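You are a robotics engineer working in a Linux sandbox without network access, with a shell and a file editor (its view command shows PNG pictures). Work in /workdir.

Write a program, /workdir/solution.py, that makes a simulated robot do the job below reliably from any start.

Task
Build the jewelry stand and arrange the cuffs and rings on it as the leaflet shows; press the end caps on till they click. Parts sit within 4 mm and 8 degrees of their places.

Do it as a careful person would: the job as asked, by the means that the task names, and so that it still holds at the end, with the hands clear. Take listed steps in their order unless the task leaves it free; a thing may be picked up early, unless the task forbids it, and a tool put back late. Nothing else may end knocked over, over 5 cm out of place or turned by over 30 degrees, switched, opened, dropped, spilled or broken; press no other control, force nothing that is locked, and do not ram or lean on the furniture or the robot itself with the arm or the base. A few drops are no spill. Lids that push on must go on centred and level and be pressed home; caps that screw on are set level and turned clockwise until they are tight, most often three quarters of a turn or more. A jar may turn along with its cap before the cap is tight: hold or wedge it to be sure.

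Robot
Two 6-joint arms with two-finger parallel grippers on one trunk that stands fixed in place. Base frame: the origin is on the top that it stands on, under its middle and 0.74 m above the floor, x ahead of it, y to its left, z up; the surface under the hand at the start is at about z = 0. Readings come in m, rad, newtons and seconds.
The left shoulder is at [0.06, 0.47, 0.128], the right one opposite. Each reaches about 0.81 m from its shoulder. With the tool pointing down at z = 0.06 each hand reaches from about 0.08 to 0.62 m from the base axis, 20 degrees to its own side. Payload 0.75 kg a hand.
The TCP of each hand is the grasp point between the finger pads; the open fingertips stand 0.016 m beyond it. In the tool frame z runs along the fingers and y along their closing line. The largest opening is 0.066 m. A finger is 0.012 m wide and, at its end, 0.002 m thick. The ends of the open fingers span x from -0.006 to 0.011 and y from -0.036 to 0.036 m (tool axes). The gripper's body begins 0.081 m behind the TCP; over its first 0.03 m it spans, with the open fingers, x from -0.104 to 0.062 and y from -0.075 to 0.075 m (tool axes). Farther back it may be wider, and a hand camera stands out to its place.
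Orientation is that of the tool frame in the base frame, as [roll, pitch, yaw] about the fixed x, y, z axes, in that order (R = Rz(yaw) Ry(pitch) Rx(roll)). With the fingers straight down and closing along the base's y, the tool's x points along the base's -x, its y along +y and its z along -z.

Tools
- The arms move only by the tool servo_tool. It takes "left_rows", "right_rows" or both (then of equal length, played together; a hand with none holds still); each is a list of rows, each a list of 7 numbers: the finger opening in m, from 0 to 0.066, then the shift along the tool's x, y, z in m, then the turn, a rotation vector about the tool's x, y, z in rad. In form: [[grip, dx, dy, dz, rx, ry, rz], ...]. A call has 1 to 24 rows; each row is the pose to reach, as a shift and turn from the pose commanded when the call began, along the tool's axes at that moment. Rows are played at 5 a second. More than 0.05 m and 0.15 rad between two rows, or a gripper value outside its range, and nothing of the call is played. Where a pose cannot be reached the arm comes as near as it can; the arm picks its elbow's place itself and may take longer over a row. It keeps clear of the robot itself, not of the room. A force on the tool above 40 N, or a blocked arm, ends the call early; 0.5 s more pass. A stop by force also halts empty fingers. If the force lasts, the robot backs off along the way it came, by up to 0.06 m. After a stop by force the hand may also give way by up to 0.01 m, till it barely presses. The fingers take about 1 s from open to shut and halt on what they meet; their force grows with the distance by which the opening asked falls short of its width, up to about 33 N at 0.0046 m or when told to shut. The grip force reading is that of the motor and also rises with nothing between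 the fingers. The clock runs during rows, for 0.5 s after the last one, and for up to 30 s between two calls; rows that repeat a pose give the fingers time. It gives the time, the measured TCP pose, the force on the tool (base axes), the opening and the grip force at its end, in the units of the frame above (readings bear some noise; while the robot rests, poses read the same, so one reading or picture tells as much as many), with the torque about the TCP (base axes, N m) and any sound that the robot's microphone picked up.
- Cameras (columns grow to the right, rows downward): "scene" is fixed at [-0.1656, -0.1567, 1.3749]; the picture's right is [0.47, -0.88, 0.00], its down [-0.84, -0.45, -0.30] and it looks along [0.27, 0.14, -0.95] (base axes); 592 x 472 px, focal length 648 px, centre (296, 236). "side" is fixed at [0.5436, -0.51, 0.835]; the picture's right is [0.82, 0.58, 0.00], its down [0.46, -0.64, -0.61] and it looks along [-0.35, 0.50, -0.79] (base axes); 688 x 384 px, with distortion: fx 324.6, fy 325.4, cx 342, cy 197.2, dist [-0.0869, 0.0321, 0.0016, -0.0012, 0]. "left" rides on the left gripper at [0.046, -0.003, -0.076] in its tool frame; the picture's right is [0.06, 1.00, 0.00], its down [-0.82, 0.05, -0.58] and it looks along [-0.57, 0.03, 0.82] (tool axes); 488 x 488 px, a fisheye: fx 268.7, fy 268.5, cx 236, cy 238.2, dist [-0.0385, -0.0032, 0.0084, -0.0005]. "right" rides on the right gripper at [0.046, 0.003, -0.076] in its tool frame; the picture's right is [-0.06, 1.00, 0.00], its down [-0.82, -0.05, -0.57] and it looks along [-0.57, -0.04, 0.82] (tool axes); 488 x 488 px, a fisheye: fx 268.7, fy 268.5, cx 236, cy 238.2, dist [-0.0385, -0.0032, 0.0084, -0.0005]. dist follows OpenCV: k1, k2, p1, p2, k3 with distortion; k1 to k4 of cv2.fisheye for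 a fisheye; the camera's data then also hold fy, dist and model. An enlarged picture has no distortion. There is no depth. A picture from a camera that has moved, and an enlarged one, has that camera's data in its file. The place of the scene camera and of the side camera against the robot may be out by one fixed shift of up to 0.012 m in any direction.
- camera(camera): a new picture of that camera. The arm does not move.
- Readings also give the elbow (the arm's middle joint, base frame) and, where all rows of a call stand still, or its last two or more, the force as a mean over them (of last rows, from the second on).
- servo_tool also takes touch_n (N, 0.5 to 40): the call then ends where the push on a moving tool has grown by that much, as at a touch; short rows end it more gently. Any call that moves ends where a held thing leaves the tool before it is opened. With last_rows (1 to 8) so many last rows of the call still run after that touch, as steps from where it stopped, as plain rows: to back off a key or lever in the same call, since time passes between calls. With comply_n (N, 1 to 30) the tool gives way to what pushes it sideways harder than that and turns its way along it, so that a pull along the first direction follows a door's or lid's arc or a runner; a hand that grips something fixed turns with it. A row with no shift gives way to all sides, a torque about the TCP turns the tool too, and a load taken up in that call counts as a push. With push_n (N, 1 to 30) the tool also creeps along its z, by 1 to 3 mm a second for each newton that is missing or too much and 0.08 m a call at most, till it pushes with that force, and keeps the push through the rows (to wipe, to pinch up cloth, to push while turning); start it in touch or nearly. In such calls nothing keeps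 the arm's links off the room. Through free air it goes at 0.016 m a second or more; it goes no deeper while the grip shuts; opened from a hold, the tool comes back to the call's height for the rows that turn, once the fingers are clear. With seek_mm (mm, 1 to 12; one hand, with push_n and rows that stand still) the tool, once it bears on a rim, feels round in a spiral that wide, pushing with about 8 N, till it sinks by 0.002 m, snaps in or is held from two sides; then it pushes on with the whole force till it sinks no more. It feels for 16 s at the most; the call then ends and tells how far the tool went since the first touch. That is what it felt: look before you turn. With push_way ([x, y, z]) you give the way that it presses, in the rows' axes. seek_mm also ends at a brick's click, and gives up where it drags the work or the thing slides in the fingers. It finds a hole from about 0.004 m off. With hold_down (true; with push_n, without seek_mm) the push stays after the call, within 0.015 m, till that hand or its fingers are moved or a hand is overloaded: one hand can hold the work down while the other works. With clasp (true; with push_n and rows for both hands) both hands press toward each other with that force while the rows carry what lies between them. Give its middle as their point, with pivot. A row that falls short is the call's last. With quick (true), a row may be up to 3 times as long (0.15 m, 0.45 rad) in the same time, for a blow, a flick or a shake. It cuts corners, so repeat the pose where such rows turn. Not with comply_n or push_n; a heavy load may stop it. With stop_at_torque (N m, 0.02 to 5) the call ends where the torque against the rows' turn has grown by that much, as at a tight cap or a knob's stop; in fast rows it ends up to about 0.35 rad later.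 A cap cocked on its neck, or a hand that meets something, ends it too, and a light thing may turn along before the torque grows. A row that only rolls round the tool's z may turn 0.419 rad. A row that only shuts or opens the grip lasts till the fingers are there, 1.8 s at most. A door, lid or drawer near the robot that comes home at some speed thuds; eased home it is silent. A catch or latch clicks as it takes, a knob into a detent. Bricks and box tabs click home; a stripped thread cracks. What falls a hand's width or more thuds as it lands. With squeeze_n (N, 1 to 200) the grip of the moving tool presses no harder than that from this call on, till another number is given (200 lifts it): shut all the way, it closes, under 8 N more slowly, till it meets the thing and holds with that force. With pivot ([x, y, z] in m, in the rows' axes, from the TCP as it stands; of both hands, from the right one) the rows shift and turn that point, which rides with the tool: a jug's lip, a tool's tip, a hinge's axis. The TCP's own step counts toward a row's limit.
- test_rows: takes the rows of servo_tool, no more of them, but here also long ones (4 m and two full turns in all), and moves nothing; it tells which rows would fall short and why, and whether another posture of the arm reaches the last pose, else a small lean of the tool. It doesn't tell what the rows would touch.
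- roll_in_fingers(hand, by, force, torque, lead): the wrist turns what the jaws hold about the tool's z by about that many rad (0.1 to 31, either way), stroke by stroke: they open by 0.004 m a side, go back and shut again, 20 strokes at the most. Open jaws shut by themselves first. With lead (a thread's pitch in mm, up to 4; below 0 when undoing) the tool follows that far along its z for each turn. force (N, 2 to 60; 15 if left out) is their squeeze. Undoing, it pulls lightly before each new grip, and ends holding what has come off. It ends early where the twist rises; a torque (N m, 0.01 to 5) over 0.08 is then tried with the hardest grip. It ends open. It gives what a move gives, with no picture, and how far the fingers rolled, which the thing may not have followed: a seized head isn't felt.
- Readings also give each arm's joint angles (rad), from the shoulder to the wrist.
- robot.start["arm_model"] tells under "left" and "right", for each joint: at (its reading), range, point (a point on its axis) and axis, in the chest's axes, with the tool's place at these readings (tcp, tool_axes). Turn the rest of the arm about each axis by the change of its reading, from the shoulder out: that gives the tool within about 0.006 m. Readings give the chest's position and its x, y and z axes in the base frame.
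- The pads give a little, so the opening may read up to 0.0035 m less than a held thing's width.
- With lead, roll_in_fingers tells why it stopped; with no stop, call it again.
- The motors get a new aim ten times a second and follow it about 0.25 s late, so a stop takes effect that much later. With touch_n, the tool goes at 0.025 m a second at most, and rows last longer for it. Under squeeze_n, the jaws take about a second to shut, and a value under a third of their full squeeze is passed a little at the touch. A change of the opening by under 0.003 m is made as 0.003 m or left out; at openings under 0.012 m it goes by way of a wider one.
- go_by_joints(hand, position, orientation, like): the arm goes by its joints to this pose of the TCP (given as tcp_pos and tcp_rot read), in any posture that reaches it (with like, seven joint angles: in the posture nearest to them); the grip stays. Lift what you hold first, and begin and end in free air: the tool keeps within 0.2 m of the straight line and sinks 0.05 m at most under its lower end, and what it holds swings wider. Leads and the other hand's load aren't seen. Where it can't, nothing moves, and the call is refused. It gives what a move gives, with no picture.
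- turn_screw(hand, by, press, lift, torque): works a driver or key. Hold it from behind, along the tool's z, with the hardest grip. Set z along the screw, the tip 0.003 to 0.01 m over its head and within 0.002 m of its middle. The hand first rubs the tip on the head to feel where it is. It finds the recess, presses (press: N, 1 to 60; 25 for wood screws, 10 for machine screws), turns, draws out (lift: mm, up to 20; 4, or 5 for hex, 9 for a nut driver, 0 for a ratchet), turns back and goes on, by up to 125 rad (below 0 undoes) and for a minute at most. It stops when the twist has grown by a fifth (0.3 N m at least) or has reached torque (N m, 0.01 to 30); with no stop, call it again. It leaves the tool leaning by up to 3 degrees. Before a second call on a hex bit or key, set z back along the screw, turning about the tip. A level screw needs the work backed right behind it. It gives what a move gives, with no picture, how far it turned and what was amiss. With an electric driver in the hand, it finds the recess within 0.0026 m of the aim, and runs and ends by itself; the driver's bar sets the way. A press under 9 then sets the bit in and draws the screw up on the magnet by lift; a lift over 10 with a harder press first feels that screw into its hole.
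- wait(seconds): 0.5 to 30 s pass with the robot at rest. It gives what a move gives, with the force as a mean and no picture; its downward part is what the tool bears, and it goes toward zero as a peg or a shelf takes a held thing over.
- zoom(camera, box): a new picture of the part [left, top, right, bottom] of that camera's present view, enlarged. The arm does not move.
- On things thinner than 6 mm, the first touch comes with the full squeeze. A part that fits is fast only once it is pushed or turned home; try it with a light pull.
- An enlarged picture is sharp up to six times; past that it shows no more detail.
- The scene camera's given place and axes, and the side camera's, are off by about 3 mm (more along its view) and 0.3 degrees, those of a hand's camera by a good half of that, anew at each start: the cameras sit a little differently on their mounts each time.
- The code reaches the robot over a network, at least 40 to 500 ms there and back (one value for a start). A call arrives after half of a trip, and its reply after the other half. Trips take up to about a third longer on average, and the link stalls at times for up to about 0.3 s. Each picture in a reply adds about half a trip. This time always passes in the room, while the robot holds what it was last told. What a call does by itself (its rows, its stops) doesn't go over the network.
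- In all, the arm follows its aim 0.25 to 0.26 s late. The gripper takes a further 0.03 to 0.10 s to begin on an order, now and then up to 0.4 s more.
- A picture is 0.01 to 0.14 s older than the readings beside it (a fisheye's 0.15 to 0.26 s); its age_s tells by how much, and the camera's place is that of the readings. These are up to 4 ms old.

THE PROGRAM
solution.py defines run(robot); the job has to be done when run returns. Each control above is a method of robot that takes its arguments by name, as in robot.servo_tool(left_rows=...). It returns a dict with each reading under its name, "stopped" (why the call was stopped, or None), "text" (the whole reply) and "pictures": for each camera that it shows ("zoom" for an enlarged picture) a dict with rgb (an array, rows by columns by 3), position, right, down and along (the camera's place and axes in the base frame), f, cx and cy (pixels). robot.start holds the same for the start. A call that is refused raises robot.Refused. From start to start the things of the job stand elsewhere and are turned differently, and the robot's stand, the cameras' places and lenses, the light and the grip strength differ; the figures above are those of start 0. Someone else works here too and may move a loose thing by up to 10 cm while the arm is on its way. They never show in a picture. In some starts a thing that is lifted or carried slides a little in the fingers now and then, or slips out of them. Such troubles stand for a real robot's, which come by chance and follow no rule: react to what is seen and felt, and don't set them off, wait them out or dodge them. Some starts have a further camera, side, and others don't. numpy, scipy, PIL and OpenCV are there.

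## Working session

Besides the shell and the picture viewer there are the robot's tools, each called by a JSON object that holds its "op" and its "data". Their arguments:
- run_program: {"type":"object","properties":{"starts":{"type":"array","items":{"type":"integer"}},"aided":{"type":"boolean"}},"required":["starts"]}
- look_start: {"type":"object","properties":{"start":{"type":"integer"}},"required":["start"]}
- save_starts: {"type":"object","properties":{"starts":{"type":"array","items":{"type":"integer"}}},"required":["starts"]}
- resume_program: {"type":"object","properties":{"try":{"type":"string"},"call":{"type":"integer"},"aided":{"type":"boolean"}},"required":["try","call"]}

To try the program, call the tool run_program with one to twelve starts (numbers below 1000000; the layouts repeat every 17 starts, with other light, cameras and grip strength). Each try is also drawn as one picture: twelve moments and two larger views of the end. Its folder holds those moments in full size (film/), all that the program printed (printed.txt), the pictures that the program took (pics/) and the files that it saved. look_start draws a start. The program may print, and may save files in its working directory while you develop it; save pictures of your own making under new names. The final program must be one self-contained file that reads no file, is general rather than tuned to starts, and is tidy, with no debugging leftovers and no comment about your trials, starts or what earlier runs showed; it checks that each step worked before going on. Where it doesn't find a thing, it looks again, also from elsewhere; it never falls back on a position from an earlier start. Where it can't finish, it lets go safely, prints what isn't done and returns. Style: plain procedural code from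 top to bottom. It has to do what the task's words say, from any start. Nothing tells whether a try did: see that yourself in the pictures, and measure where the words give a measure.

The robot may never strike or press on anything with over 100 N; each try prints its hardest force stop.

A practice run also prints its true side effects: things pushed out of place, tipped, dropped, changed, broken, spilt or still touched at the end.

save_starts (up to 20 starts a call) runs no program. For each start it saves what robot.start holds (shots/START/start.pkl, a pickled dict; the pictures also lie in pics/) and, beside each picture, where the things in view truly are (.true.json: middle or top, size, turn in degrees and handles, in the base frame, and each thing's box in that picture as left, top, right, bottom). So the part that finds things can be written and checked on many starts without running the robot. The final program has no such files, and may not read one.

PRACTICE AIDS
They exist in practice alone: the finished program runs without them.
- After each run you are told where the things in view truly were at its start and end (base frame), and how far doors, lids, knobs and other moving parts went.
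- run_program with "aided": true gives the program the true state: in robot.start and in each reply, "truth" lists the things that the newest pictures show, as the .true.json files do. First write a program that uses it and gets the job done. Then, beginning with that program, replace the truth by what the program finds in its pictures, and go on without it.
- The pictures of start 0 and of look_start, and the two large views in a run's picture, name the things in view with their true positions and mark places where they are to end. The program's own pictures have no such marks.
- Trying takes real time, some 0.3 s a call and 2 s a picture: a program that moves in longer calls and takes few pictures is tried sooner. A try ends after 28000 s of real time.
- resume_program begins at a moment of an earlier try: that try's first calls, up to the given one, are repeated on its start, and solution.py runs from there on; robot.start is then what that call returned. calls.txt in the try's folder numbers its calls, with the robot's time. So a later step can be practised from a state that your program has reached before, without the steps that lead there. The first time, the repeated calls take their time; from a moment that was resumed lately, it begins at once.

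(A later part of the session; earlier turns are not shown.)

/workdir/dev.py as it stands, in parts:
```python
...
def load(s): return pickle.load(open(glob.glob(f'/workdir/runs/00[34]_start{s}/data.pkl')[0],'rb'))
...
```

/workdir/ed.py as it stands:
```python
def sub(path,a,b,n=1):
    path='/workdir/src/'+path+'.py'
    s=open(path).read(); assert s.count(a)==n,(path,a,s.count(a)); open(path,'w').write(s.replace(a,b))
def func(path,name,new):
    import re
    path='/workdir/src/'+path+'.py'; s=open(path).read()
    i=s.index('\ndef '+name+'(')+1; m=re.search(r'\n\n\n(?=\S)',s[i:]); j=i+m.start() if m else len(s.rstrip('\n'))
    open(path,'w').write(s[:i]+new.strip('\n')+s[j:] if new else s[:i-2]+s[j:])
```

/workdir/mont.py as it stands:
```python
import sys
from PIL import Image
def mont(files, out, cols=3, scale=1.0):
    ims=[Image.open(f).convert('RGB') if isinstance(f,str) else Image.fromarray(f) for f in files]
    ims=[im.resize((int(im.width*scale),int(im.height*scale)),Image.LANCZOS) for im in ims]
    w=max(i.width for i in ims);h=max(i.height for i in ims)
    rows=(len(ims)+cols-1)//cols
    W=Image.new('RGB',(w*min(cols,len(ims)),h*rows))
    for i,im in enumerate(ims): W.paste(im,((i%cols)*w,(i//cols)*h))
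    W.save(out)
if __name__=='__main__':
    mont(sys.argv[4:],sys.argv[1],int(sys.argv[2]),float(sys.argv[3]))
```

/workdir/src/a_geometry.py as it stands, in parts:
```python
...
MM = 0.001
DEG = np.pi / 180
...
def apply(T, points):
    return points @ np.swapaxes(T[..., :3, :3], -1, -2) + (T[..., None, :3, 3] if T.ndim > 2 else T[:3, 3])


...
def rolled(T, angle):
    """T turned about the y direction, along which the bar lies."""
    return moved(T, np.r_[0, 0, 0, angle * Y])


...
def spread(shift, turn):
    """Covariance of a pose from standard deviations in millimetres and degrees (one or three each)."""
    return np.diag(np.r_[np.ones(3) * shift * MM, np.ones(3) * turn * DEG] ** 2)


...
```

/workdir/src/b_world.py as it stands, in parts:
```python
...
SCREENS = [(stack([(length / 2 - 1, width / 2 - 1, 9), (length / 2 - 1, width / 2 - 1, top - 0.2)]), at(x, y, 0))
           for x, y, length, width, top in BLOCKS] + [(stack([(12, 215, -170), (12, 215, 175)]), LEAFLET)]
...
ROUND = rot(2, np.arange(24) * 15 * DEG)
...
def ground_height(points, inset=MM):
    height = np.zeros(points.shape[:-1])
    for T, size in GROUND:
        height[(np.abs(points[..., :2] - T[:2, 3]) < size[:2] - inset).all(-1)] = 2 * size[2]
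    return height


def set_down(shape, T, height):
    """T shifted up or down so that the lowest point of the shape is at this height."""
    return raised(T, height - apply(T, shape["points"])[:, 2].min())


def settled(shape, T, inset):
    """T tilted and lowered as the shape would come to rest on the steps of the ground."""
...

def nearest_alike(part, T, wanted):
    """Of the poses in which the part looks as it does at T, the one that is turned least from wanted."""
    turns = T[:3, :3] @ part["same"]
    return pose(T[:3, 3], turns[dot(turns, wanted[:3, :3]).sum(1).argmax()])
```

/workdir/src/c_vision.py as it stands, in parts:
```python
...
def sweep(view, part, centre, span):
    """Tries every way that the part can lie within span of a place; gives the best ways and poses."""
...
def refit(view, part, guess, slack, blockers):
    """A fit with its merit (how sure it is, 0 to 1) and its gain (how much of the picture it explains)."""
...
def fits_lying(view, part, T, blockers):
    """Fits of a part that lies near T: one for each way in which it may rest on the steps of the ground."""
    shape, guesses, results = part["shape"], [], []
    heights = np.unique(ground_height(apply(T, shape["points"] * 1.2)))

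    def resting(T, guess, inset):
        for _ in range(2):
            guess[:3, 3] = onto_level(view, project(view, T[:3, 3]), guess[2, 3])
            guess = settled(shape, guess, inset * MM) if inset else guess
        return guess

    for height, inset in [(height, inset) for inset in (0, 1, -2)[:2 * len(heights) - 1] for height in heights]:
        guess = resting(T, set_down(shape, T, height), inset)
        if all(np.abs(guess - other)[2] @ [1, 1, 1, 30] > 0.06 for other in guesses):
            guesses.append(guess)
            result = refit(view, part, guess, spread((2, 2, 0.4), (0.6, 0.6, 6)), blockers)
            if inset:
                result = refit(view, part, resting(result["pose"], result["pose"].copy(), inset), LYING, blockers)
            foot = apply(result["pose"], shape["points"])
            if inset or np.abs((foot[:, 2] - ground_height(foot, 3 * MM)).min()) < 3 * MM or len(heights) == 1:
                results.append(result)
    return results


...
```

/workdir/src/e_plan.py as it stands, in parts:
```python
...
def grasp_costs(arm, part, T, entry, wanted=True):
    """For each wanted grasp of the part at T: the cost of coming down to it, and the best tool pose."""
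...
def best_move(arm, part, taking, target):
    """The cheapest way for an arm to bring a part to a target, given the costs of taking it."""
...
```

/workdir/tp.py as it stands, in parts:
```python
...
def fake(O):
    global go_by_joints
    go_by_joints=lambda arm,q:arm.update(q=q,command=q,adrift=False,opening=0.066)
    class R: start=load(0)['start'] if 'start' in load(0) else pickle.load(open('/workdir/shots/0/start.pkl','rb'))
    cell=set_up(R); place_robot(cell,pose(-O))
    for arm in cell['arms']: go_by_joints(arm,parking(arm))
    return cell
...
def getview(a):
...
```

View /workdir/v/a.png

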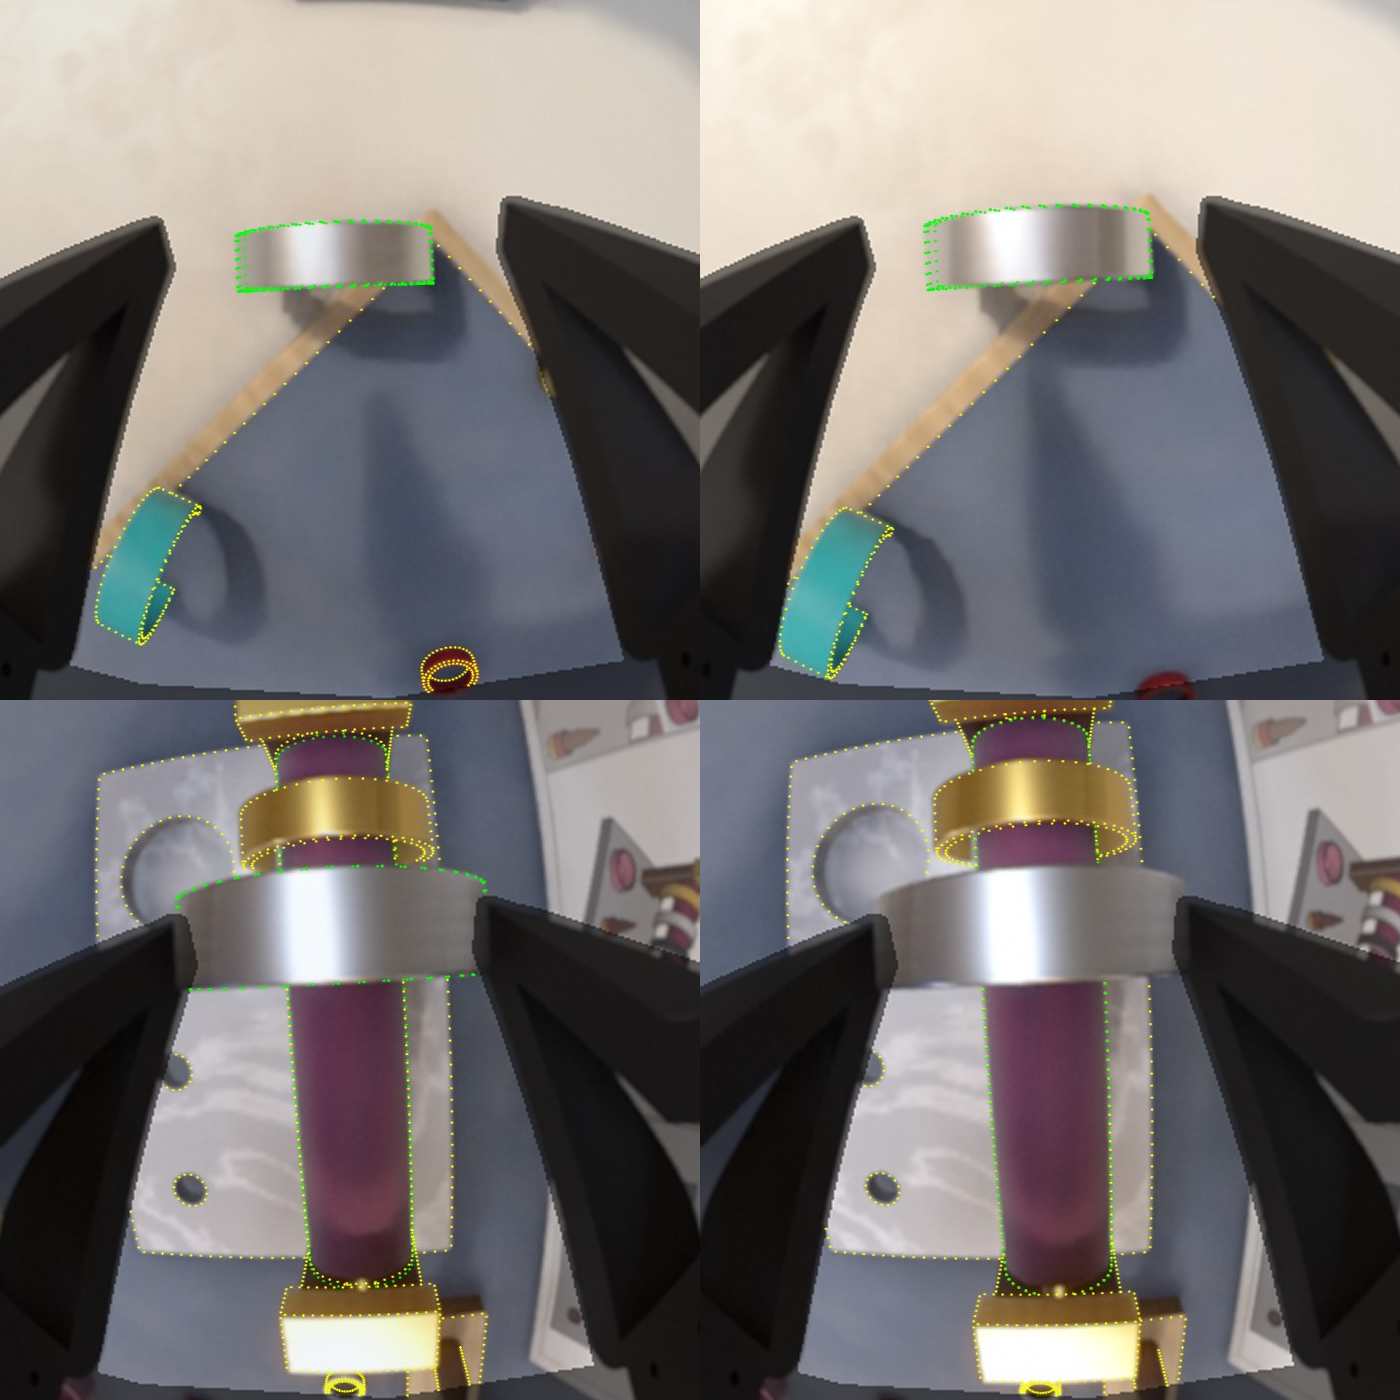

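```bash
cd /workdir && sed -n 20,60p tp.py; cat ts.py; cat dev.py | head -40; python3 - <<'E'
import glob,json
for s in range(17):
    f=glob.glob(f'/workdir/shots/{s}/pics/*scene*.true.json') or glob.glob(f'/workdir/shots/{s}/*scene*.true.json')
    t=json.load(open(f[0])); t=t['things'] if isinstance(t,dict) else t
    print(s,[(x['name'],x.get('tilt'),x['centre']) for x in t if x.get('tilt') not in (0,90,None,1,89) and 'bar' not in x['name'] and 'leaf' not in x['name']])
E
```

```text
        s=int(a.split('start')[1])%17; d=load(s); O=origin(d['truth']); cell=fake(O)
        w=pickle.load(open(sorted(glob.glob(f'runs/{a}/view*.pkl'))[0],'rb'))
        v=make_view(dict(rgb=w['rgb'],f=w['f'][0],cx=w['centre'][0]+.5,cy=w['centre'][1]+.5),w['T'])
    keep_to_work_area(cell,v); return s,d,O,cell,v
if __name__=='__main__':
  ims=[]
  for a in sys.argv[1:]:
    s,d,O,cell,v=getview(a); t0=time.time(); parts=cell['parts']
    search(v,parts,0.22); line=[]
    for p in parts:
        if p['pose'] is None: line.append(p['name']+' NONE'); continue
        T=p['pose']; e,t=err(p,d['truth'],O); tilt=np.degrees(np.arccos(np.clip(T[2,2],-1,1)))
        if norm(e)>2.5 or (p['kind']!='bar' and min(abs(tilt-t['tilt']),abs(180-tilt-t['tilt'])+99*(p['kind']!='ring'))>5) or p['merit']<0.3:
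            line.append('\n    %s m%.2f e%s tilt %.0f/%d'%(p['name'],p['merit'],e.round(1),tilt,t['tilt']))
            ims.append(crop(project,v,T[:3,3],max(30,p['shape']['radius']*1.3/pixel_size(v,T[:3,3])),[(outline(p['shape'],T,v['T'][:3,3])[0],(0,255,0))],240))
    print(a,'%.0fs'%(time.time()-t0),'min %.2f'%min(p.get('merit',0) for p in parts),*line,flush=True)
    if a.isdigit(): pickle.dump((O,[p['pose'] for p in parts]),open(f'v/found{s}.pkl','wb'))
  if ims: mont(ims[:24],'v/m%s.png'%sys.argv[1],6)
from dev import *
exec(source(['a_geometry','b_world','c_vision']))
cams=pickle.load(open('ba.pkl','rb'))[1]
def in_work_area(p):
    b=p[...,:2]+O[:2]
    return (b[...,0]>-0.06)&(p[...,0]<np.where(np.abs(p[...,1])<0.22,0.122,0.2))&(np.abs(b[...,1])<0.58)&(norm(b,axis=-1)>0.055)&(norm(np.abs(b-[0.06,0])-[0,0.47],axis=-1)>0.115)
ims=[]; allp={}
for s in map(int,sys.argv[1:]):
    d=load(s); O=origin(d['truth']); t0=time.time()
    v=stitch(d['scene'],[t for t in d['tiles'] if t],cams[s])
    parts=[dict(KINDS[k],name=n,kind=k,colour=c,pose=None) for n,k,c in PARTS]
    search(v,parts,[])
    line=[]
    for p in parts:
        f=p
        if p['pose'] is None: line.append(p['name']+' NONE'); continue
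        T=f['pose']; c=apply(T,np.array([0,0,0.004*(p['kind']=='cuff')]))
        cand=[t for t in d['truth'] if p['kind'] in t['name'].replace('earring','').replace('ring cone','cone') and (p['kind'] not in('cuff','ring') or p['colour'] in t['name'])]
        t=min(cand,key=lambda t:norm(np.array(t['centre'])-O-c)); e=(c-np.array(t['centre'])+O)*1e3
        tilt=np.degrees(np.arccos(np.clip(T[2,2],-1,1)))
        bad=norm(e)>2.5 or (p['kind']!='bar' and min(abs(tilt-t['tilt']),abs(180-tilt-t['tilt'])+99*(p['kind']!='ring'))>5) or f['merit']<0.35
        if bad:
            line.append('\n    %s m%.2f e%s tilt %.0f/%d'%(p['name'],f['merit'],e.round(1),tilt,t['tilt']))
            ims.append(crop(project,v,T[:3,3],max(30,p['shape']['radius']*1.3/pixel_size(v,T[:3,3])),[(outline(p['shape'],T,v['T'][:3,3])[0],(0,255,0))],240))
    print(s,'%.0fs'%(time.time()-t0),'lvl %.0f'%v['level'],' '.join('%.2f'%p['merit'] for p in parts if 'merit' in p),*line,flush=True)
    allp[s]=[(p['name'],p['pose']) for p in parts]
if ims: mont(ims[:24],'v/m%s.png'%sys.argv[1],6)
pickle.dump(allp,open('found.pkl','wb'))
import pickle,glob,sys,time,json
import numpy as np, cv2
np.set_printoptions(precision=2,suppress=True,linewidth=200)
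from mont import mont
def source(names): return ''.join(open(f'/workdir/src/{n}.py').read() for n in names)
def load(s): return pickle.load(open(glob.glob(f'/workdir/runs/00[34]_start{s}/data.pkl')[0],'rb'))
def origin(T):
    c=[t for t in T if t['name']=='ring cone'][0]['centre']; return np.array([c[0]-0.075,c[1]+0.18,0])
def crop(project,v,centre,half,sets,size=320,gamma=0.8):
    u=project(v,centre); k=size/2/half
    M=np.array([[k,0,size/2-u[0]*k],[0,k,size/2-u[1]*k]])
    im=cv2.warpAffine(v['rgb'].astype(np.uint8),M,(size,size),flags=cv2.INTER_CUBIC); im=(255*(im/255.)**gamma).astype(np.uint8)
    for P,col in sets:
        if len(P):
            for w in (project(v,P)-u)*k+size/2:
                if np.all(np.abs(w)<5000): cv2.circle(im,tuple(np.rint(w*16).astype(int).tolist()),10,col,-1,cv2.LINE_AA,4)
    return im
0 [('teal cuff', 13, [0.17, -0.197, 0.028]), ('brass end cap', 12, [0.163, 0.239, 0.012])]
1 [('black cuff', 13, [0.135, -0.065, 0.028]), ('teal cuff', 13, [0.134, -0.003, 0.028])]
2 []
3 [('pink earring dish', 17, [0.174, 0.17, 0.019])]
4 []
5 [('silver cuff', 13, [0.222, -0.339, 0.028])]
6 []
7 [('green ring', 34, [0.229, -0.337, 0.01]), ('brass end cap', 12, [0.163, 0.178, 0.012])]
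8 [('black cuff', 13, [0.288, -0.432, 0.028]), ('pink earring dish', 21, [0.179, -0.041, 0.021])]
9 []
10 [('gold cuff', 13, [0.411, -0.394, 0.028]), ('pink earring dish', 22, [0.179, -0.144, 0.021])]
11 [('walnut upright', 94, [0.369, 0.489, 0.013]), ('gold cuff', 13, [0.415, -0.342, 0.028]), ('brass end cap', 17, [0.174, 0.23, 0.013])]
12 [('walnut upright', 87, [0.374, 0.235, 0.03]), ('teal cuff', 13, [0.286, -0.379, 0.028])]
13 [('teal cuff', 13, [0.192, -0.152, 0.028]), ('pink earring dish', 17, [0.174, 0.057, 0.019]), ('brass end cap', 13, [0.163, 0.189, 0.012])]
14 [('gold cuff', 13, [0.414, -0.371, 0.028]), ('silver ring', 31, [0.177, -0.115, 0.01])]
15 [('silver cuff', 13, [0.267, -0.318, 0.028]), ('teal cuff', 13, [0.394, -0.341, 0.028])]
16 [('gold cuff', 13, [0.181, -0.166, 0.028]), ('silver ring', 36, [0.349, -0.436, 0.01]), ('brass end cap', 17, [0.176, 0.175, 0.013])]
```

```bash
cd /workdir && export OMP_NUM_THREADS=1 OPENBLAS_NUM_THREADS=1; (python3 tp.py 0 1 5 8 10 11 12 13 14 15 16 > v/o1.txt &  python3 tp.py 028_start1025 028_start1035 028_start1036 024_start1030 024_start1031 024_start1033 024_start1034 023_start1032 022_start1025 022_start1028 020_start1021 > v/o2.txt; wait); cat v/o1.txt v/o2.txt
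```

```text
0 22s min 0.42
1 32s min 0.38
5 61s min 0.00 
    gold cap m0.24 e[ -31.6 -212.2   12.6] tilt 83/0 
    gold ring m0.33 e[-55.3 264.1  -9.5] tilt 0/0 
    silver cuff m0.23 e[112.2 461.    9. ] tilt 89/13 silver ring NONE
8 21s min 0.37 
    silver ring m0.54 e[ 2.4  0.7 -0.5] tilt 0/0
10 39s min 0.35
11 23s min 0.33
12 22s min 0.36 
    walnut upright m0.58 e[ 0.7  1.2 -3.1] tilt 89/87
13 29s min 0.35 
    gold ring m0.65 e[ 1.5 -0.5 -0.7] tilt 19/0 
    silver ring m0.35 e[ 3.8 -1.4 -0.5] tilt 0/0
14 37s min 0.35
15 24s min 0.25 
    red ring m0.25 e[-0.5 -0.  -0.5] tilt 1/0
16 36s min 0.42
028_start1025 27s min 0.41 
    silver cuff m0.52 e[-2.3  1.1  4.1] tilt 0/13
028_start1035 37s min 0.35
028_start1036 50s min 0.26 
    black cuff m0.29 e[ 0.8 -0.6 -1. ] tilt 0/0 
    silver ring m0.26 e[-0.9  1.   0.8] tilt 90/36
024_start1030 47s min 0.35 
    gold cuff m0.55 e[-0.6  1.1  4.1] tilt 0/13
024_start1031 21s min 0.38 
    silver ring m0.54 e[ 2.6 -0.3 -0.5] tilt 0/0
024_start1033 24s min 0.36 
    gold cap m0.63 e[-0.3  0.1 -5. ] tilt 1/13 
    silver ring m0.36 e[ 3.  -4.5 -0.4] tilt 0/0
024_start1034 41s min 0.38
023_start1032 15s min 0.38 
    teal cuff m0.58 e[-1.5  1.2  4.1] tilt 0/13 
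    walnut upright m0.51 e[ 1.   1.7 -3.2] tilt 89/87 
    silver ring m0.38 e[ 2.7 -1.5 -0.5] tilt 1/0
022_start1025 26s min 0.40 
    silver cuff m0.52 e[-2.3  1.1  4.1] tilt 0/13
022_start1028 24s min 0.42
020_start1021 30s min 0.35
```

```bash
cd /workdir && cat > e3.py <<'E'
from ed import *
sub('c_vision','''            foot = apply(result["pose"], shape["points"])
            if inset or np.abs((foot[:, 2] - ground_height(foot, 3 * MM)).min()) < 3 * MM or len(heights) == 1:
                results.append(result)
''','''            if inset or len(heights) == 1 or any(lie_alike(result["pose"], settled(shape, result["pose"], leeway), 7 * DEG)
                                                 for leeway in (3 * MM, -3 * MM)):
                results.append(result)
''')
sub('c_vision','''        if all(np.abs(guess - other)[2] @ [1, 1, 1, 30] > 0.06 for other in guesses):
''','''        if not any(lie_alike(guess, other, 3.5 * DEG) for other in guesses):
''')
sub('b_world','''def nearest_alike(''','''def lie_alike(T, other, tilt):
    """Whether two poses differ by less than a tilt; a millimetre of height counts as nearly two degrees."""
    return np.abs(T - other)[2] @ [1, 1, 1, 30] < tilt


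def nearest_alike(''')
E
python3 e3.py; export OMP_NUM_THREADS=1 OPENBLAS_NUM_THREADS=1; (python3 tp.py 0 1 3 7 8 10 11 12 13 14 15 16 > v/o1.txt &  python3 tp.py 028_start1025 028_start1035 028_start1036 024_start1030 024_start1031 024_start1033 024_start1034 023_start1032 022_start1025 022_start1028 020_start1021 023_start1027 > v/o2.txt; wait); cat v/o1.txt v/o2.txt
```

```text
0 22s min 0.42
1 40s min 0.00 velvet bar NONE
3 14s min 0.45
7 21s min 0.33
8 24s min 0.37 
    silver ring m0.54 e[ 2.4  0.7 -0.5] tilt 0/0
10 39s min 0.35
11 25s min 0.34
12 24s min 0.36 
    walnut upright m0.58 e[ 0.7  1.2 -3.1] tilt 89/87
13 39s min 0.35 
    gold ring m0.65 e[ 1.5 -0.5 -0.7] tilt 19/0 
    silver ring m0.35 e[ 3.8 -1.4 -0.5] tilt 0/0
14 47s min 0.00 walnut upright NONE 
    silver ring m0.31 e[-0.2 -0.8 -5.5] tilt 0/31
15 30s min 0.25 
    red ring m0.25 e[-0.5 -0.  -0.5] tilt 1/0
16 46s min 0.42
028_start1025 28s min 0.41
028_start1035 44s min 0.35
028_start1036 53s min 0.25 
    black cuff m0.29 e[ 0.8 -0.6 -1. ] tilt 0/0 
    silver ring m0.25 e[-0.8  1.   0.8] tilt 90/36
024_start1030 48s min 0.35
024_start1031 20s min 0.38 
    silver ring m0.54 e[ 2.6 -0.3 -0.5] tilt 0/0
024_start1033 27s min 0.36 
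    gold cap m0.63 e[-0.3  0.1 -5. ] tilt 1/13 
    silver ring m0.36 e[ 3.  -4.5 -0.4] tilt 0/0
024_start1034 41s min 0.00 walnut upright NONE
023_start1032 21s min 0.38 
    walnut upright m0.51 e[ 1.   1.7 -3.2] tilt 89/87 
    silver ring m0.38 e[ 2.7 -1.5 -0.5] tilt 1/0
022_start1025 32s min 0.41
022_start1028 29s min 0.42
020_start1021 37s min 0.35
023_start1027 43s min 0.33 
    gold cap m0.49 e[-0.3  0.8 -5.1] tilt 0/12
```

```bash
cd /workdir && cat > e3.py <<'E'
from ed import *
sub('c_vision','''            guesses.append(guess)
            result = refit(view, part, guess, spread((2, 2, 0.4), (0.6, 0.6, 6)), blockers)
''','''            result = refit(view, part, guess, spread((2, 2, 0.4), (0.6, 0.6, 6)), blockers)
''')
sub('c_vision','''                results.append(result)
    return results
''','''                guesses.append(guess)
                results.append(result)
    return results
''')
E
python3 e3.py; export OMP_NUM_THREADS=1 OPENBLAS_NUM_THREADS=1; (python3 tp.py 1 14 2 4 6 9 11 12 > v/o1.txt &  python3 tp.py 028_start1025 024_start1030  024_start1034 023_start1032 020_start1021 028_start1022 021_start1029 > v/o2.txt; wait); cat v/o1.txt v/o2.txt
```

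```text
1 37s min 0.38
14 37s min 0.00 walnut upright NONE 
    silver ring m0.31 e[-0.2 -0.9 -5.5] tilt 0/31
2 43s min 0.00 velvet bar NONE 
    silver cuff m0.29 e[ 3.7 -7.5 -0.9] tilt 0/0
4 50s min 0.00 walnut upright NONE black cuff NONE silver ring NONE
6 23s min 0.38 
    silver ring m0.38 e[ 1.8 -4.2 -0.4] tilt 0/0
9 37s min 0.41
11 28s min 0.34
12 24s min 0.36 
    walnut upright m0.58 e[ 0.7  1.2 -3.1] tilt 89/87
028_start1025 31s min 0.41
024_start1030 56s min 0.35
024_start1034 41s min 0.00 walnut upright NONE
023_start1032 20s min 0.38 
    walnut upright m0.51 e[ 1.   1.7 -3.2] tilt 89/87 
    silver ring m0.38 e[ 2.7 -1.5 -0.5] tilt 1/0
020_start1021 33s min 0.35
028_start1022 20s min 0.42
021_start1029 56s min 0.34
```

```bash
cd /workdir && export OMP_NUM_THREADS=1 OPENBLAS_NUM_THREADS=1; cat > t5.py <<'E'
from tp import *
for a,kind in (('024_start1034','upright'),('2','bar'),('4','upright')):
    s,d,O,cell,v=getview(a)
    p=[p for p in cell['parts'] if p['kind']==kind][0]
    for t in d['truth']:
        if kind in t['name']:
            c=np.array(t['centre'])-O; print(a,t['name'],c*1e3,t['tilt'],t['yaw'])
            if abs(c[2]-.069)<.002 and abs(c[0]-.075)<.003: continue
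            for way,T in sweep(v,p,c,.01)[:2]:
                print('  sweep',way,T[2],np.unique(ground_height(apply(T, p['shape']["points"] * 1.2))))
                for h in np.unique(ground_height(apply(T, p['shape']["points"] * 1.2))):
                    G_=set_down(p['shape'],T,h); print('     level',G_[2],*[settled(p['shape'],G_,l)[2] for l in (.003,.001,-.002,-.003)])
                for r in fits_lying(v,p,T,SCREENS): print('     ',r['pose'][2],'%.2f'%r['merit'])
E
python3 t5.py
```

```text
024_start1034 walnut upright [-187.  177.   64.] 0 0.0
  sweep 0 [0.   0.   1.   0.05] [0.   0.01]
     level [0.   0.   1.   0.05] [-0.73  0.    0.68  0.04] [-0.73  0.    0.68  0.04] [-0.73  0.    0.68  0.04] [-0.73  0.    0.68  0.04]
     level [0.   0.   1.   0.06] [-0.73  0.    0.68  0.04] [-0.73  0.    0.68  0.04] [-0.73  0.    0.68  0.04] [-0.73  0.    0.68  0.04]
      [-1.   -0.01  0.06  0.02] 0.03
  sweep 0 [0.   0.   1.   0.05] [0.   0.01]
     level [0.   0.   1.   0.05] [-0.74  0.    0.67  0.04] [-0.74  0.    0.67  0.04] [-0.75 -0.53  0.4   0.04] [-0.75 -0.53  0.4   0.04]
     level [0.   0.   1.   0.06] [-0.74  0.    0.67  0.04] [-0.74  0.    0.67  0.04] [-0.75 -0.53  0.4   0.04] [-0.75 -0.53  0.4   0.04]
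      [-1.   -0.    0.    0.02] 0.02
024_start1034 walnut upright [-143.  351.   64.] 0 -106.0
  sweep 0 [0.   0.   1.   0.06] [0.01]
     level [0.   0.   1.   0.06] [0.   0.   1.   0.06] [0.   0.   1.   0.06] [0.   0.   1.   0.06] [0.   0.   1.   0.06]
      [ 0.   -0.    1.    0.06] 0.59
  sweep 0 [0.   0.   1.   0.06] [0.01]
     level [0.   0.   1.   0.06] [0.   0.   1.   0.06] [0.   0.   1.   0.06] [0.   0.   1.   0.06] [0.   0.   1.   0.06]
      [ 0.   -0.    1.    0.06] 0.59
2 velvet bar [ 10. 356.  25.] 11 155.0
  sweep 0 [0.   0.   1.   0.02] [0.   0.01]
     level [0.   0.   1.   0.02] [0.   0.   1.   0.03] [0.   0.   1.   0.03] [0.   0.   1.   0.03] [0.   0.   1.   0.03]
     level [0.   0.   1.   0.03] [0.   0.   1.   0.03] [0.   0.   1.   0.03] [0.   0.   1.   0.03] [0.   0.   1.   0.03]
      [ 0.01 -0.14  0.99  0.03] 0.15
  sweep 0 [0.   0.   1.   0.02] [0.   0.01]
     level [0.   0.   1.   0.02] [0.   0.   1.   0.03] [0.   0.   1.   0.03] [0.   0.   1.   0.03] [0.   0.   1.   0.03]
     level [0.   0.   1.   0.03] [0.   0.   1.   0.03] [0.   0.   1.   0.03] [0.   0.   1.   0.03] [0.   0.   1.   0.03]
      [ 0.01 -0.12  0.99  0.02] 0.15
4 walnut upright [ 27. 304.  64.] 0 -180.0
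  sweep 0 [0.   0.   1.   0.06] [0.01]
     level [0.   0.   1.   0.06] [0.   0.   1.   0.06] [0.   0.   1.   0.06] [0.   0.   1.   0.06] [0.   0.   1.   0.06]
      [0.   0.01 1.   0.06] 0.58
  sweep 0 [0.   0.   1.   0.06] [0.01]
     level [0.   0.   1.   0.06] [0.   0.   1.   0.06] [0.   0.   1.   0.06] [0.   0.   1.   0.06] [0.   0.   1.   0.06]
      [-0.   -0.01  1.    0.06] 0.58
4 walnut upright [-186.  303.   64.] 0 119.0
  sweep 0 [0.   0.   1.   0.06] [0.   0.01]
     level [0.   0.   1.   0.05] [0.86 0.17 0.48 0.04] [0.86 0.17 0.48 0.04] [0.86 0.17 0.48 0.04] [0.86 0.17 0.48 0.04]
     level [0.   0.   1.   0.06] [0.86 0.17 0.48 0.04] [0.86 0.17 0.48 0.04] [0.86 0.17 0.48 0.04] [0.86 0.17 0.48 0.04]
      [1.   0.   0.   0.02] 0.02
  sweep 3 [ 0.    0.   -1.    0.06] [0.   0.01]
     level [ 0.    0.   -1.    0.05] [ 0.63  0.37 -0.68  0.05] [ 0.82 -0.09 -0.56  0.04] [ 0.86 -0.17 -0.48  0.04] [ 0.86 -0.17 -0.48  0.04]
     level [ 0.    0.   -1.    0.06] [ 0.63  0.37 -0.68  0.05] [ 0.82 -0.09 -0.56  0.04] [ 0.86 -0.17 -0.48  0.04] [ 0.86 -0.17 -0.48  0.04]
      [ 1.   -0.01 -0.    0.02] 0.03
```

```bash
cd /workdir && cat > e3.py <<'E'
from ed import *
func('b_world','lie_alike','''
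def is_borne(shape, T):
    """Whether the ground bears a shape on all sides of its middle, and doesn't run through it."""
    points = apply(T, shape["points"])
    feet = points[points[:, 2] < ground_height(points, -3 * MM) + 2.5 * MM] - T[:3, 3]
    return (len(feet) and (feet @ ROUND[:, :, 0].T).max(0).min() > -4 * MM
            and (points[:, 2] - ground_height(points, 3 * MM)).min() > -3 * MM)
''')
sub('c_vision','''            if inset or len(heights) == 1 or any(lie_alike(result["pose"], settled(shape, result["pose"], leeway), 7 * DEG)
                                                 for leeway in (3 * MM, -3 * MM)):
''','''            if inset or len(heights) == 1 or is_borne(shape, result["pose"]):
''')
sub('c_vision','''        if not any(lie_alike(guess, other, 3.5 * DEG) for other in guesses):
''','''        if all(np.abs(guess - other)[2] @ [1, 1, 1, 30] > 0.06 for other in guesses):
''')
E
python3 e3.py; grep -n "def fits_lying" -A24 src/c_vision.py; export OMP_NUM_THREADS=1 OPENBLAS_NUM_THREADS=1; (python3 tp.py 0 1 2 3 4 6 7 8 9 10 11 12 13 14 15 16 > v/o1.txt &  python3 tp.py 028_start1025 028_start1035 028_start1036 024_start1030 024_start1031 024_start1033 024_start1034 023_start1032 022_start1025 022_start1028 020_start1021 023_start1027 028_start1022 021_start1029 > v/o2.txt; wait); cat v/o1.txt v/o2.txt
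```

```text
250:def fits_lying(view, part, T, blockers):
251-    """Fits of a part that lies near T: one for each way in which it may rest on the steps of the ground."""
252-    shape, guesses, results = part["shape"], [], []
253-    heights = np.unique(ground_height(apply(T, shape["points"] * 1.2)))
254-
255-    def resting(T, guess, inset):
256-        for _ in range(2):
257-            guess[:3, 3] = onto_level(view, project(view, T[:3, 3]), guess[2, 3])
258-            guess = settled(shape, guess, inset * MM) if inset else guess
259-        return guess
260-
261-    for height, inset in [(height, inset) for inset in (0, 1, -2)[:2 * len(heights) - 1] for height in heights]:
262-        guess = resting(T, set_down(shape, T, height), inset)
263-        if all(np.abs(guess - other)[2] @ [1, 1, 1, 30] > 0.06 for other in guesses):
264-            result = refit(view, part, guess, spread((2, 2, 0.4), (0.6, 0.6, 6)), blockers)
265-            if inset:
266-                result = refit(view, part, resting(result["pose"], result["pose"].copy(), inset), LYING, blockers)
267-            if inset or len(heights) == 1 or is_borne(shape, result["pose"]):
268-                guesses.append(guess)
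269-                results.append(result)
270-    return results
271-
272-
273-def roll_evidence(view, T, blockers):
274-    """For each of ROLLS: how well the view agrees that the rim of a hanging cuff ends where it then would."""
0 24s min 0.42
1 32s min 0.38
2 35s min 0.00 velvet bar NONE 
    silver cuff m0.29 e[ 3.7 -7.5 -0.9] tilt 0/0
3 14s min 0.45
4 42s min 0.00 black cuff NONE silver ring NONE
6 18s min 0.38 
    silver ring m0.38 e[ 1.9 -4.4 -0.5] tilt 0/0
7 20s min 0.33
8 22s min 0.37 
    silver ring m0.54 e[ 2.4  0.7 -0.5] tilt 0/0
9 30s min 0.41
10 38s min 0.35
11 23s min 0.34
12 22s min 0.36 
    walnut upright m0.58 e[ 0.7  1.2 -3.1] tilt 89/87
13 32s min 0.35 
    gold ring m0.65 e[ 1.5 -0.5 -0.7] tilt 19/0 
    silver ring m0.35 e[ 3.8 -1.4 -0.5] tilt 0/0
14 37s min 0.31 
    silver ring m0.31 e[-0.2 -0.8 -5.5] tilt 0/31
15 22s min 0.25 
    red ring m0.25 e[-0.5 -0.  -0.5] tilt 1/0
16 31s min 0.42
028_start1025 28s min 0.41
028_start1035 37s min 0.35
028_start1036 47s min 0.26 
    black cuff m0.29 e[ 0.8 -0.6 -1. ] tilt 0/0 
    silver ring m0.26 e[-0.9  1.   0.8] tilt 90/36
024_start1030 46s min 0.35
024_start1031 18s min 0.38 
    silver ring m0.54 e[ 2.6 -0.3 -0.5] tilt 0/0
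024_start1033 25s min 0.36 
    gold cap m0.63 e[-0.3  0.1 -5. ] tilt 1/13 
    silver ring m0.36 e[ 3.  -4.5 -0.4] tilt 0/0
024_start1034 41s min 0.38
023_start1032 18s min 0.38 
    walnut upright m0.51 e[ 1.   1.7 -3.2] tilt 89/87 
    silver ring m0.38 e[ 2.7 -1.5 -0.5] tilt 1/0
022_start1025 26s min 0.40
022_start1028 23s min 0.42
020_start1021 29s min 0.35
023_start1027 37s min 0.33 
    gold cap m0.49 e[-0.2  0.8 -5.1] tilt 1/12
028_start1022 16s min 0.43
021_start1029 45s min 0.34
```

```bash
cd /workdir; export OMP_NUM_THREADS=1 OPENBLAS_NUM_THREADS=1; cat > t6.py <<'E'
from tp import *
for O in [(x,y,0) for x in (.375,.325) for y in (.06,-.04)]:
    cell=fake(np.array(O))
    for s in cell['seats'][:9]:
        p=[p for p in cell['parts'] if p['name']==s['name'] and p['pose'] is None][0]; p['pose']=s['pose'].copy(); p['seat']=s; s['part']=p
    for s in cell['seats'][5:9]:
        p=s['part']; out=[]
        for a in (-25,-20,-15,-10,0,10,15,20,25):
            out.append('%d:'%a+'/'.join('%.1f'%grasp_costs(arm,p,rolled(s['pose'],a*DEG),0)[0].min() for arm in cell['arms']))
        print(O,p['name'][:4],*out)
        out=[]
        for a,b in ((7,-7),(12,-12),(-12,12),(17,-17),(-17,17),(22,-22),(-22,22)):
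            out.append('%d,%d:'%(a,b)+'%.1f'%min(best_move(arm,p,grasp_costs(arm,p,rolled(s['pose'],a*DEG),0),dict(pose=rolled(s['pose'],b*DEG),entry=0))['cost'] for arm in cell['arms']))
        print('      ',*out)
E
python3 t6.py
```

```text
(0.375, 0.06, 0) gold -25:5.1/inf -20:2.3/4.7 -15:1.4/inf -10:0.9/inf 0:0.5/inf 10:1.1/inf 15:1.9/inf 20:3.4/inf 25:inf/inf
       7,-7:1.6 12,-12:2.7 -12,12:2.7 17,-17:5.1 -17,17:5.1 22,-22:8.1 -22,22:8.1
(0.375, 0.06, 0) silv -25:5.1/inf -20:2.2/3.7 -15:1.4/3.4 -10:0.9/2.9 0:0.5/5.5 10:1.2/inf 15:1.9/inf 20:3.0/inf 25:inf/inf
       7,-7:1.7 12,-12:2.9 -12,12:2.9 17,-17:5.1 -17,17:5.1 22,-22:8.0 -22,22:8.0
(0.375, 0.06, 0) blac -25:5.1/11.8 -20:2.3/2.9 -15:1.5/2.0 -10:1.0/1.6 0:0.8/1.3 10:1.4/2.3 15:2.2/3.1 20:3.5/4.4 25:inf/inf
       7,-7:2.3 12,-12:3.4 -12,12:3.4 17,-17:5.6 -17,17:5.6 22,-22:8.9 -22,22:8.9
(0.375, 0.06, 0) teal -25:5.5/5.7 -20:2.5/3.1 -15:1.7/1.9 -10:1.2/1.3 0:0.9/1.0 10:1.8/1.7 15:2.5/2.6 20:3.8/4.3 25:inf/inf
       7,-7:2.8 12,-12:4.1 -12,12:4.1 17,-17:6.4 -17,17:6.4 22,-22:11.0 -22,22:11.0
(0.375, -0.04, 0) gold -25:5.4/6.0 -20:2.7/2.7 -15:1.8/1.8 -10:1.2/1.3 0:0.8/1.3 10:1.6/2.0 15:2.4/2.9 20:4.0/5.4 25:inf/inf
       7,-7:2.4 12,-12:3.9 -12,12:3.9 17,-17:6.4 -17,17:6.4 22,-22:12.9 -22,22:12.9
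(0.375, -0.04, 0) silv -25:6.7/5.2 -20:2.8/2.5 -15:1.9/1.6 -10:1.3/1.1 0:1.2/0.9 10:1.9/1.6 15:2.8/2.6 20:4.2/5.2 25:inf/inf
       7,-7:2.5 12,-12:3.8 -12,12:3.8 17,-17:6.3 -17,17:6.3 22,-22:13.7 -22,22:13.7
(0.375, -0.04, 0) blac -25:inf/5.1 -20:3.1/2.3 -15:2.3/1.5 -10:2.5/0.9 0:2.5/0.6 10:inf/1.3 15:inf/2.0 20:inf/3.1 25:inf/inf
       7,-7:1.9 12,-12:3.1 -12,12:3.1 17,-17:5.2 -17,17:5.2 22,-22:8.2 -22,22:8.2
(0.375, -0.04, 0) teal -25:inf/5.1 -20:3.6/2.3 -15:2.9/1.4 -10:4.0/0.9 0:inf/0.5 10:inf/1.2 15:inf/2.0 20:inf/3.7 25:inf/inf
       7,-7:1.7 12,-12:2.8 -12,12:2.8 17,-17:5.4 -17,17:5.4 22,-22:8.7 -22,22:8.7
(0.325, 0.06, 0) gold -25:5.1/inf -20:2.2/3.5 -15:1.4/2.6 -10:0.8/2.3 0:0.4/inf 10:1.0/inf 15:1.6/inf 20:2.6/inf 25:5.7/inf
       7,-7:1.4 12,-12:2.5 -12,12:2.5 17,-17:4.4 -17,17:4.4 22,-22:6.8 -22,22:6.8
(0.325, 0.06, 0) silv -25:5.1/inf -20:2.2/3.0 -15:1.3/2.2 -10:0.8/1.8 0:0.4/2.1 10:1.0/3.5 15:1.6/5.8 20:2.6/inf 25:6.8/inf
       7,-7:1.5 12,-12:2.6 -12,12:2.6 17,-17:4.5 -17,17:4.5 22,-22:7.1 -22,22:7.1
(0.325, 0.06, 0) blac -25:5.1/6.5 -20:2.2/2.7 -15:1.4/1.9 -10:0.9/1.3 0:0.5/1.0 10:1.1/1.7 15:1.8/2.4 20:2.9/3.6 25:inf/inf
       7,-7:1.6 12,-12:2.7 -12,12:2.7 17,-17:4.8 -17,17:4.8 22,-22:7.7 -22,22:7.7
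(0.325, 0.06, 0) teal -25:5.3/5.3 -20:2.5/2.6 -15:1.5/1.7 -10:1.0/1.1 0:0.7/0.7 10:1.3/1.4 15:2.0/2.2 20:3.2/3.8 25:inf/inf
       7,-7:2.1 12,-12:3.2 -12,12:3.2 17,-17:5.2 -17,17:5.2 22,-22:8.3 -22,22:8.3
(0.325, -0.04, 0) gold -25:5.2/5.5 -20:2.4/2.5 -15:1.6/1.6 -10:1.0/1.1 0:0.6/0.8 10:1.3/1.5 15:2.1/2.3 20:3.8/3.5 25:inf/inf
       7,-7:2.0 12,-12:3.2 -12,12:3.2 17,-17:5.7 -17,17:5.7 22,-22:10.3 -22,22:10.3
(0.325, -0.04, 0) silv -25:5.5/5.1 -20:2.5/2.3 -15:1.6/1.5 -10:1.2/0.9 0:0.8/0.6 10:1.5/1.3 15:2.3/1.9 20:3.4/3.0 25:inf/inf
       7,-7:1.8 12,-12:3.1 -12,12:3.1 17,-17:5.2 -17,17:5.2 22,-22:8.2 -22,22:8.2
(0.325, -0.04, 0) blac -25:11.9/5.1 -20:2.9/2.2 -15:1.9/1.4 -10:1.4/0.9 0:1.4/0.5 10:2.7/1.0 15:3.7/1.7 20:6.2/2.8 25:inf/11.8
       7,-7:1.6 12,-12:2.7 -12,12:2.7 17,-17:4.6 -17,17:4.6 22,-22:7.3 -22,22:7.3
(0.325, -0.04, 0) teal -25:inf/5.1 -20:3.3/2.3 -15:2.4/1.4 -10:1.9/0.8 0:1.9/0.4 10:inf/1.0 15:inf/1.7 20:inf/2.8 25:inf/6.1
       7,-7:1.5 12,-12:2.6 -12,12:2.6 17,-17:4.6 -17,17:4.6 22,-22:7.1 -22,22:7.1
```

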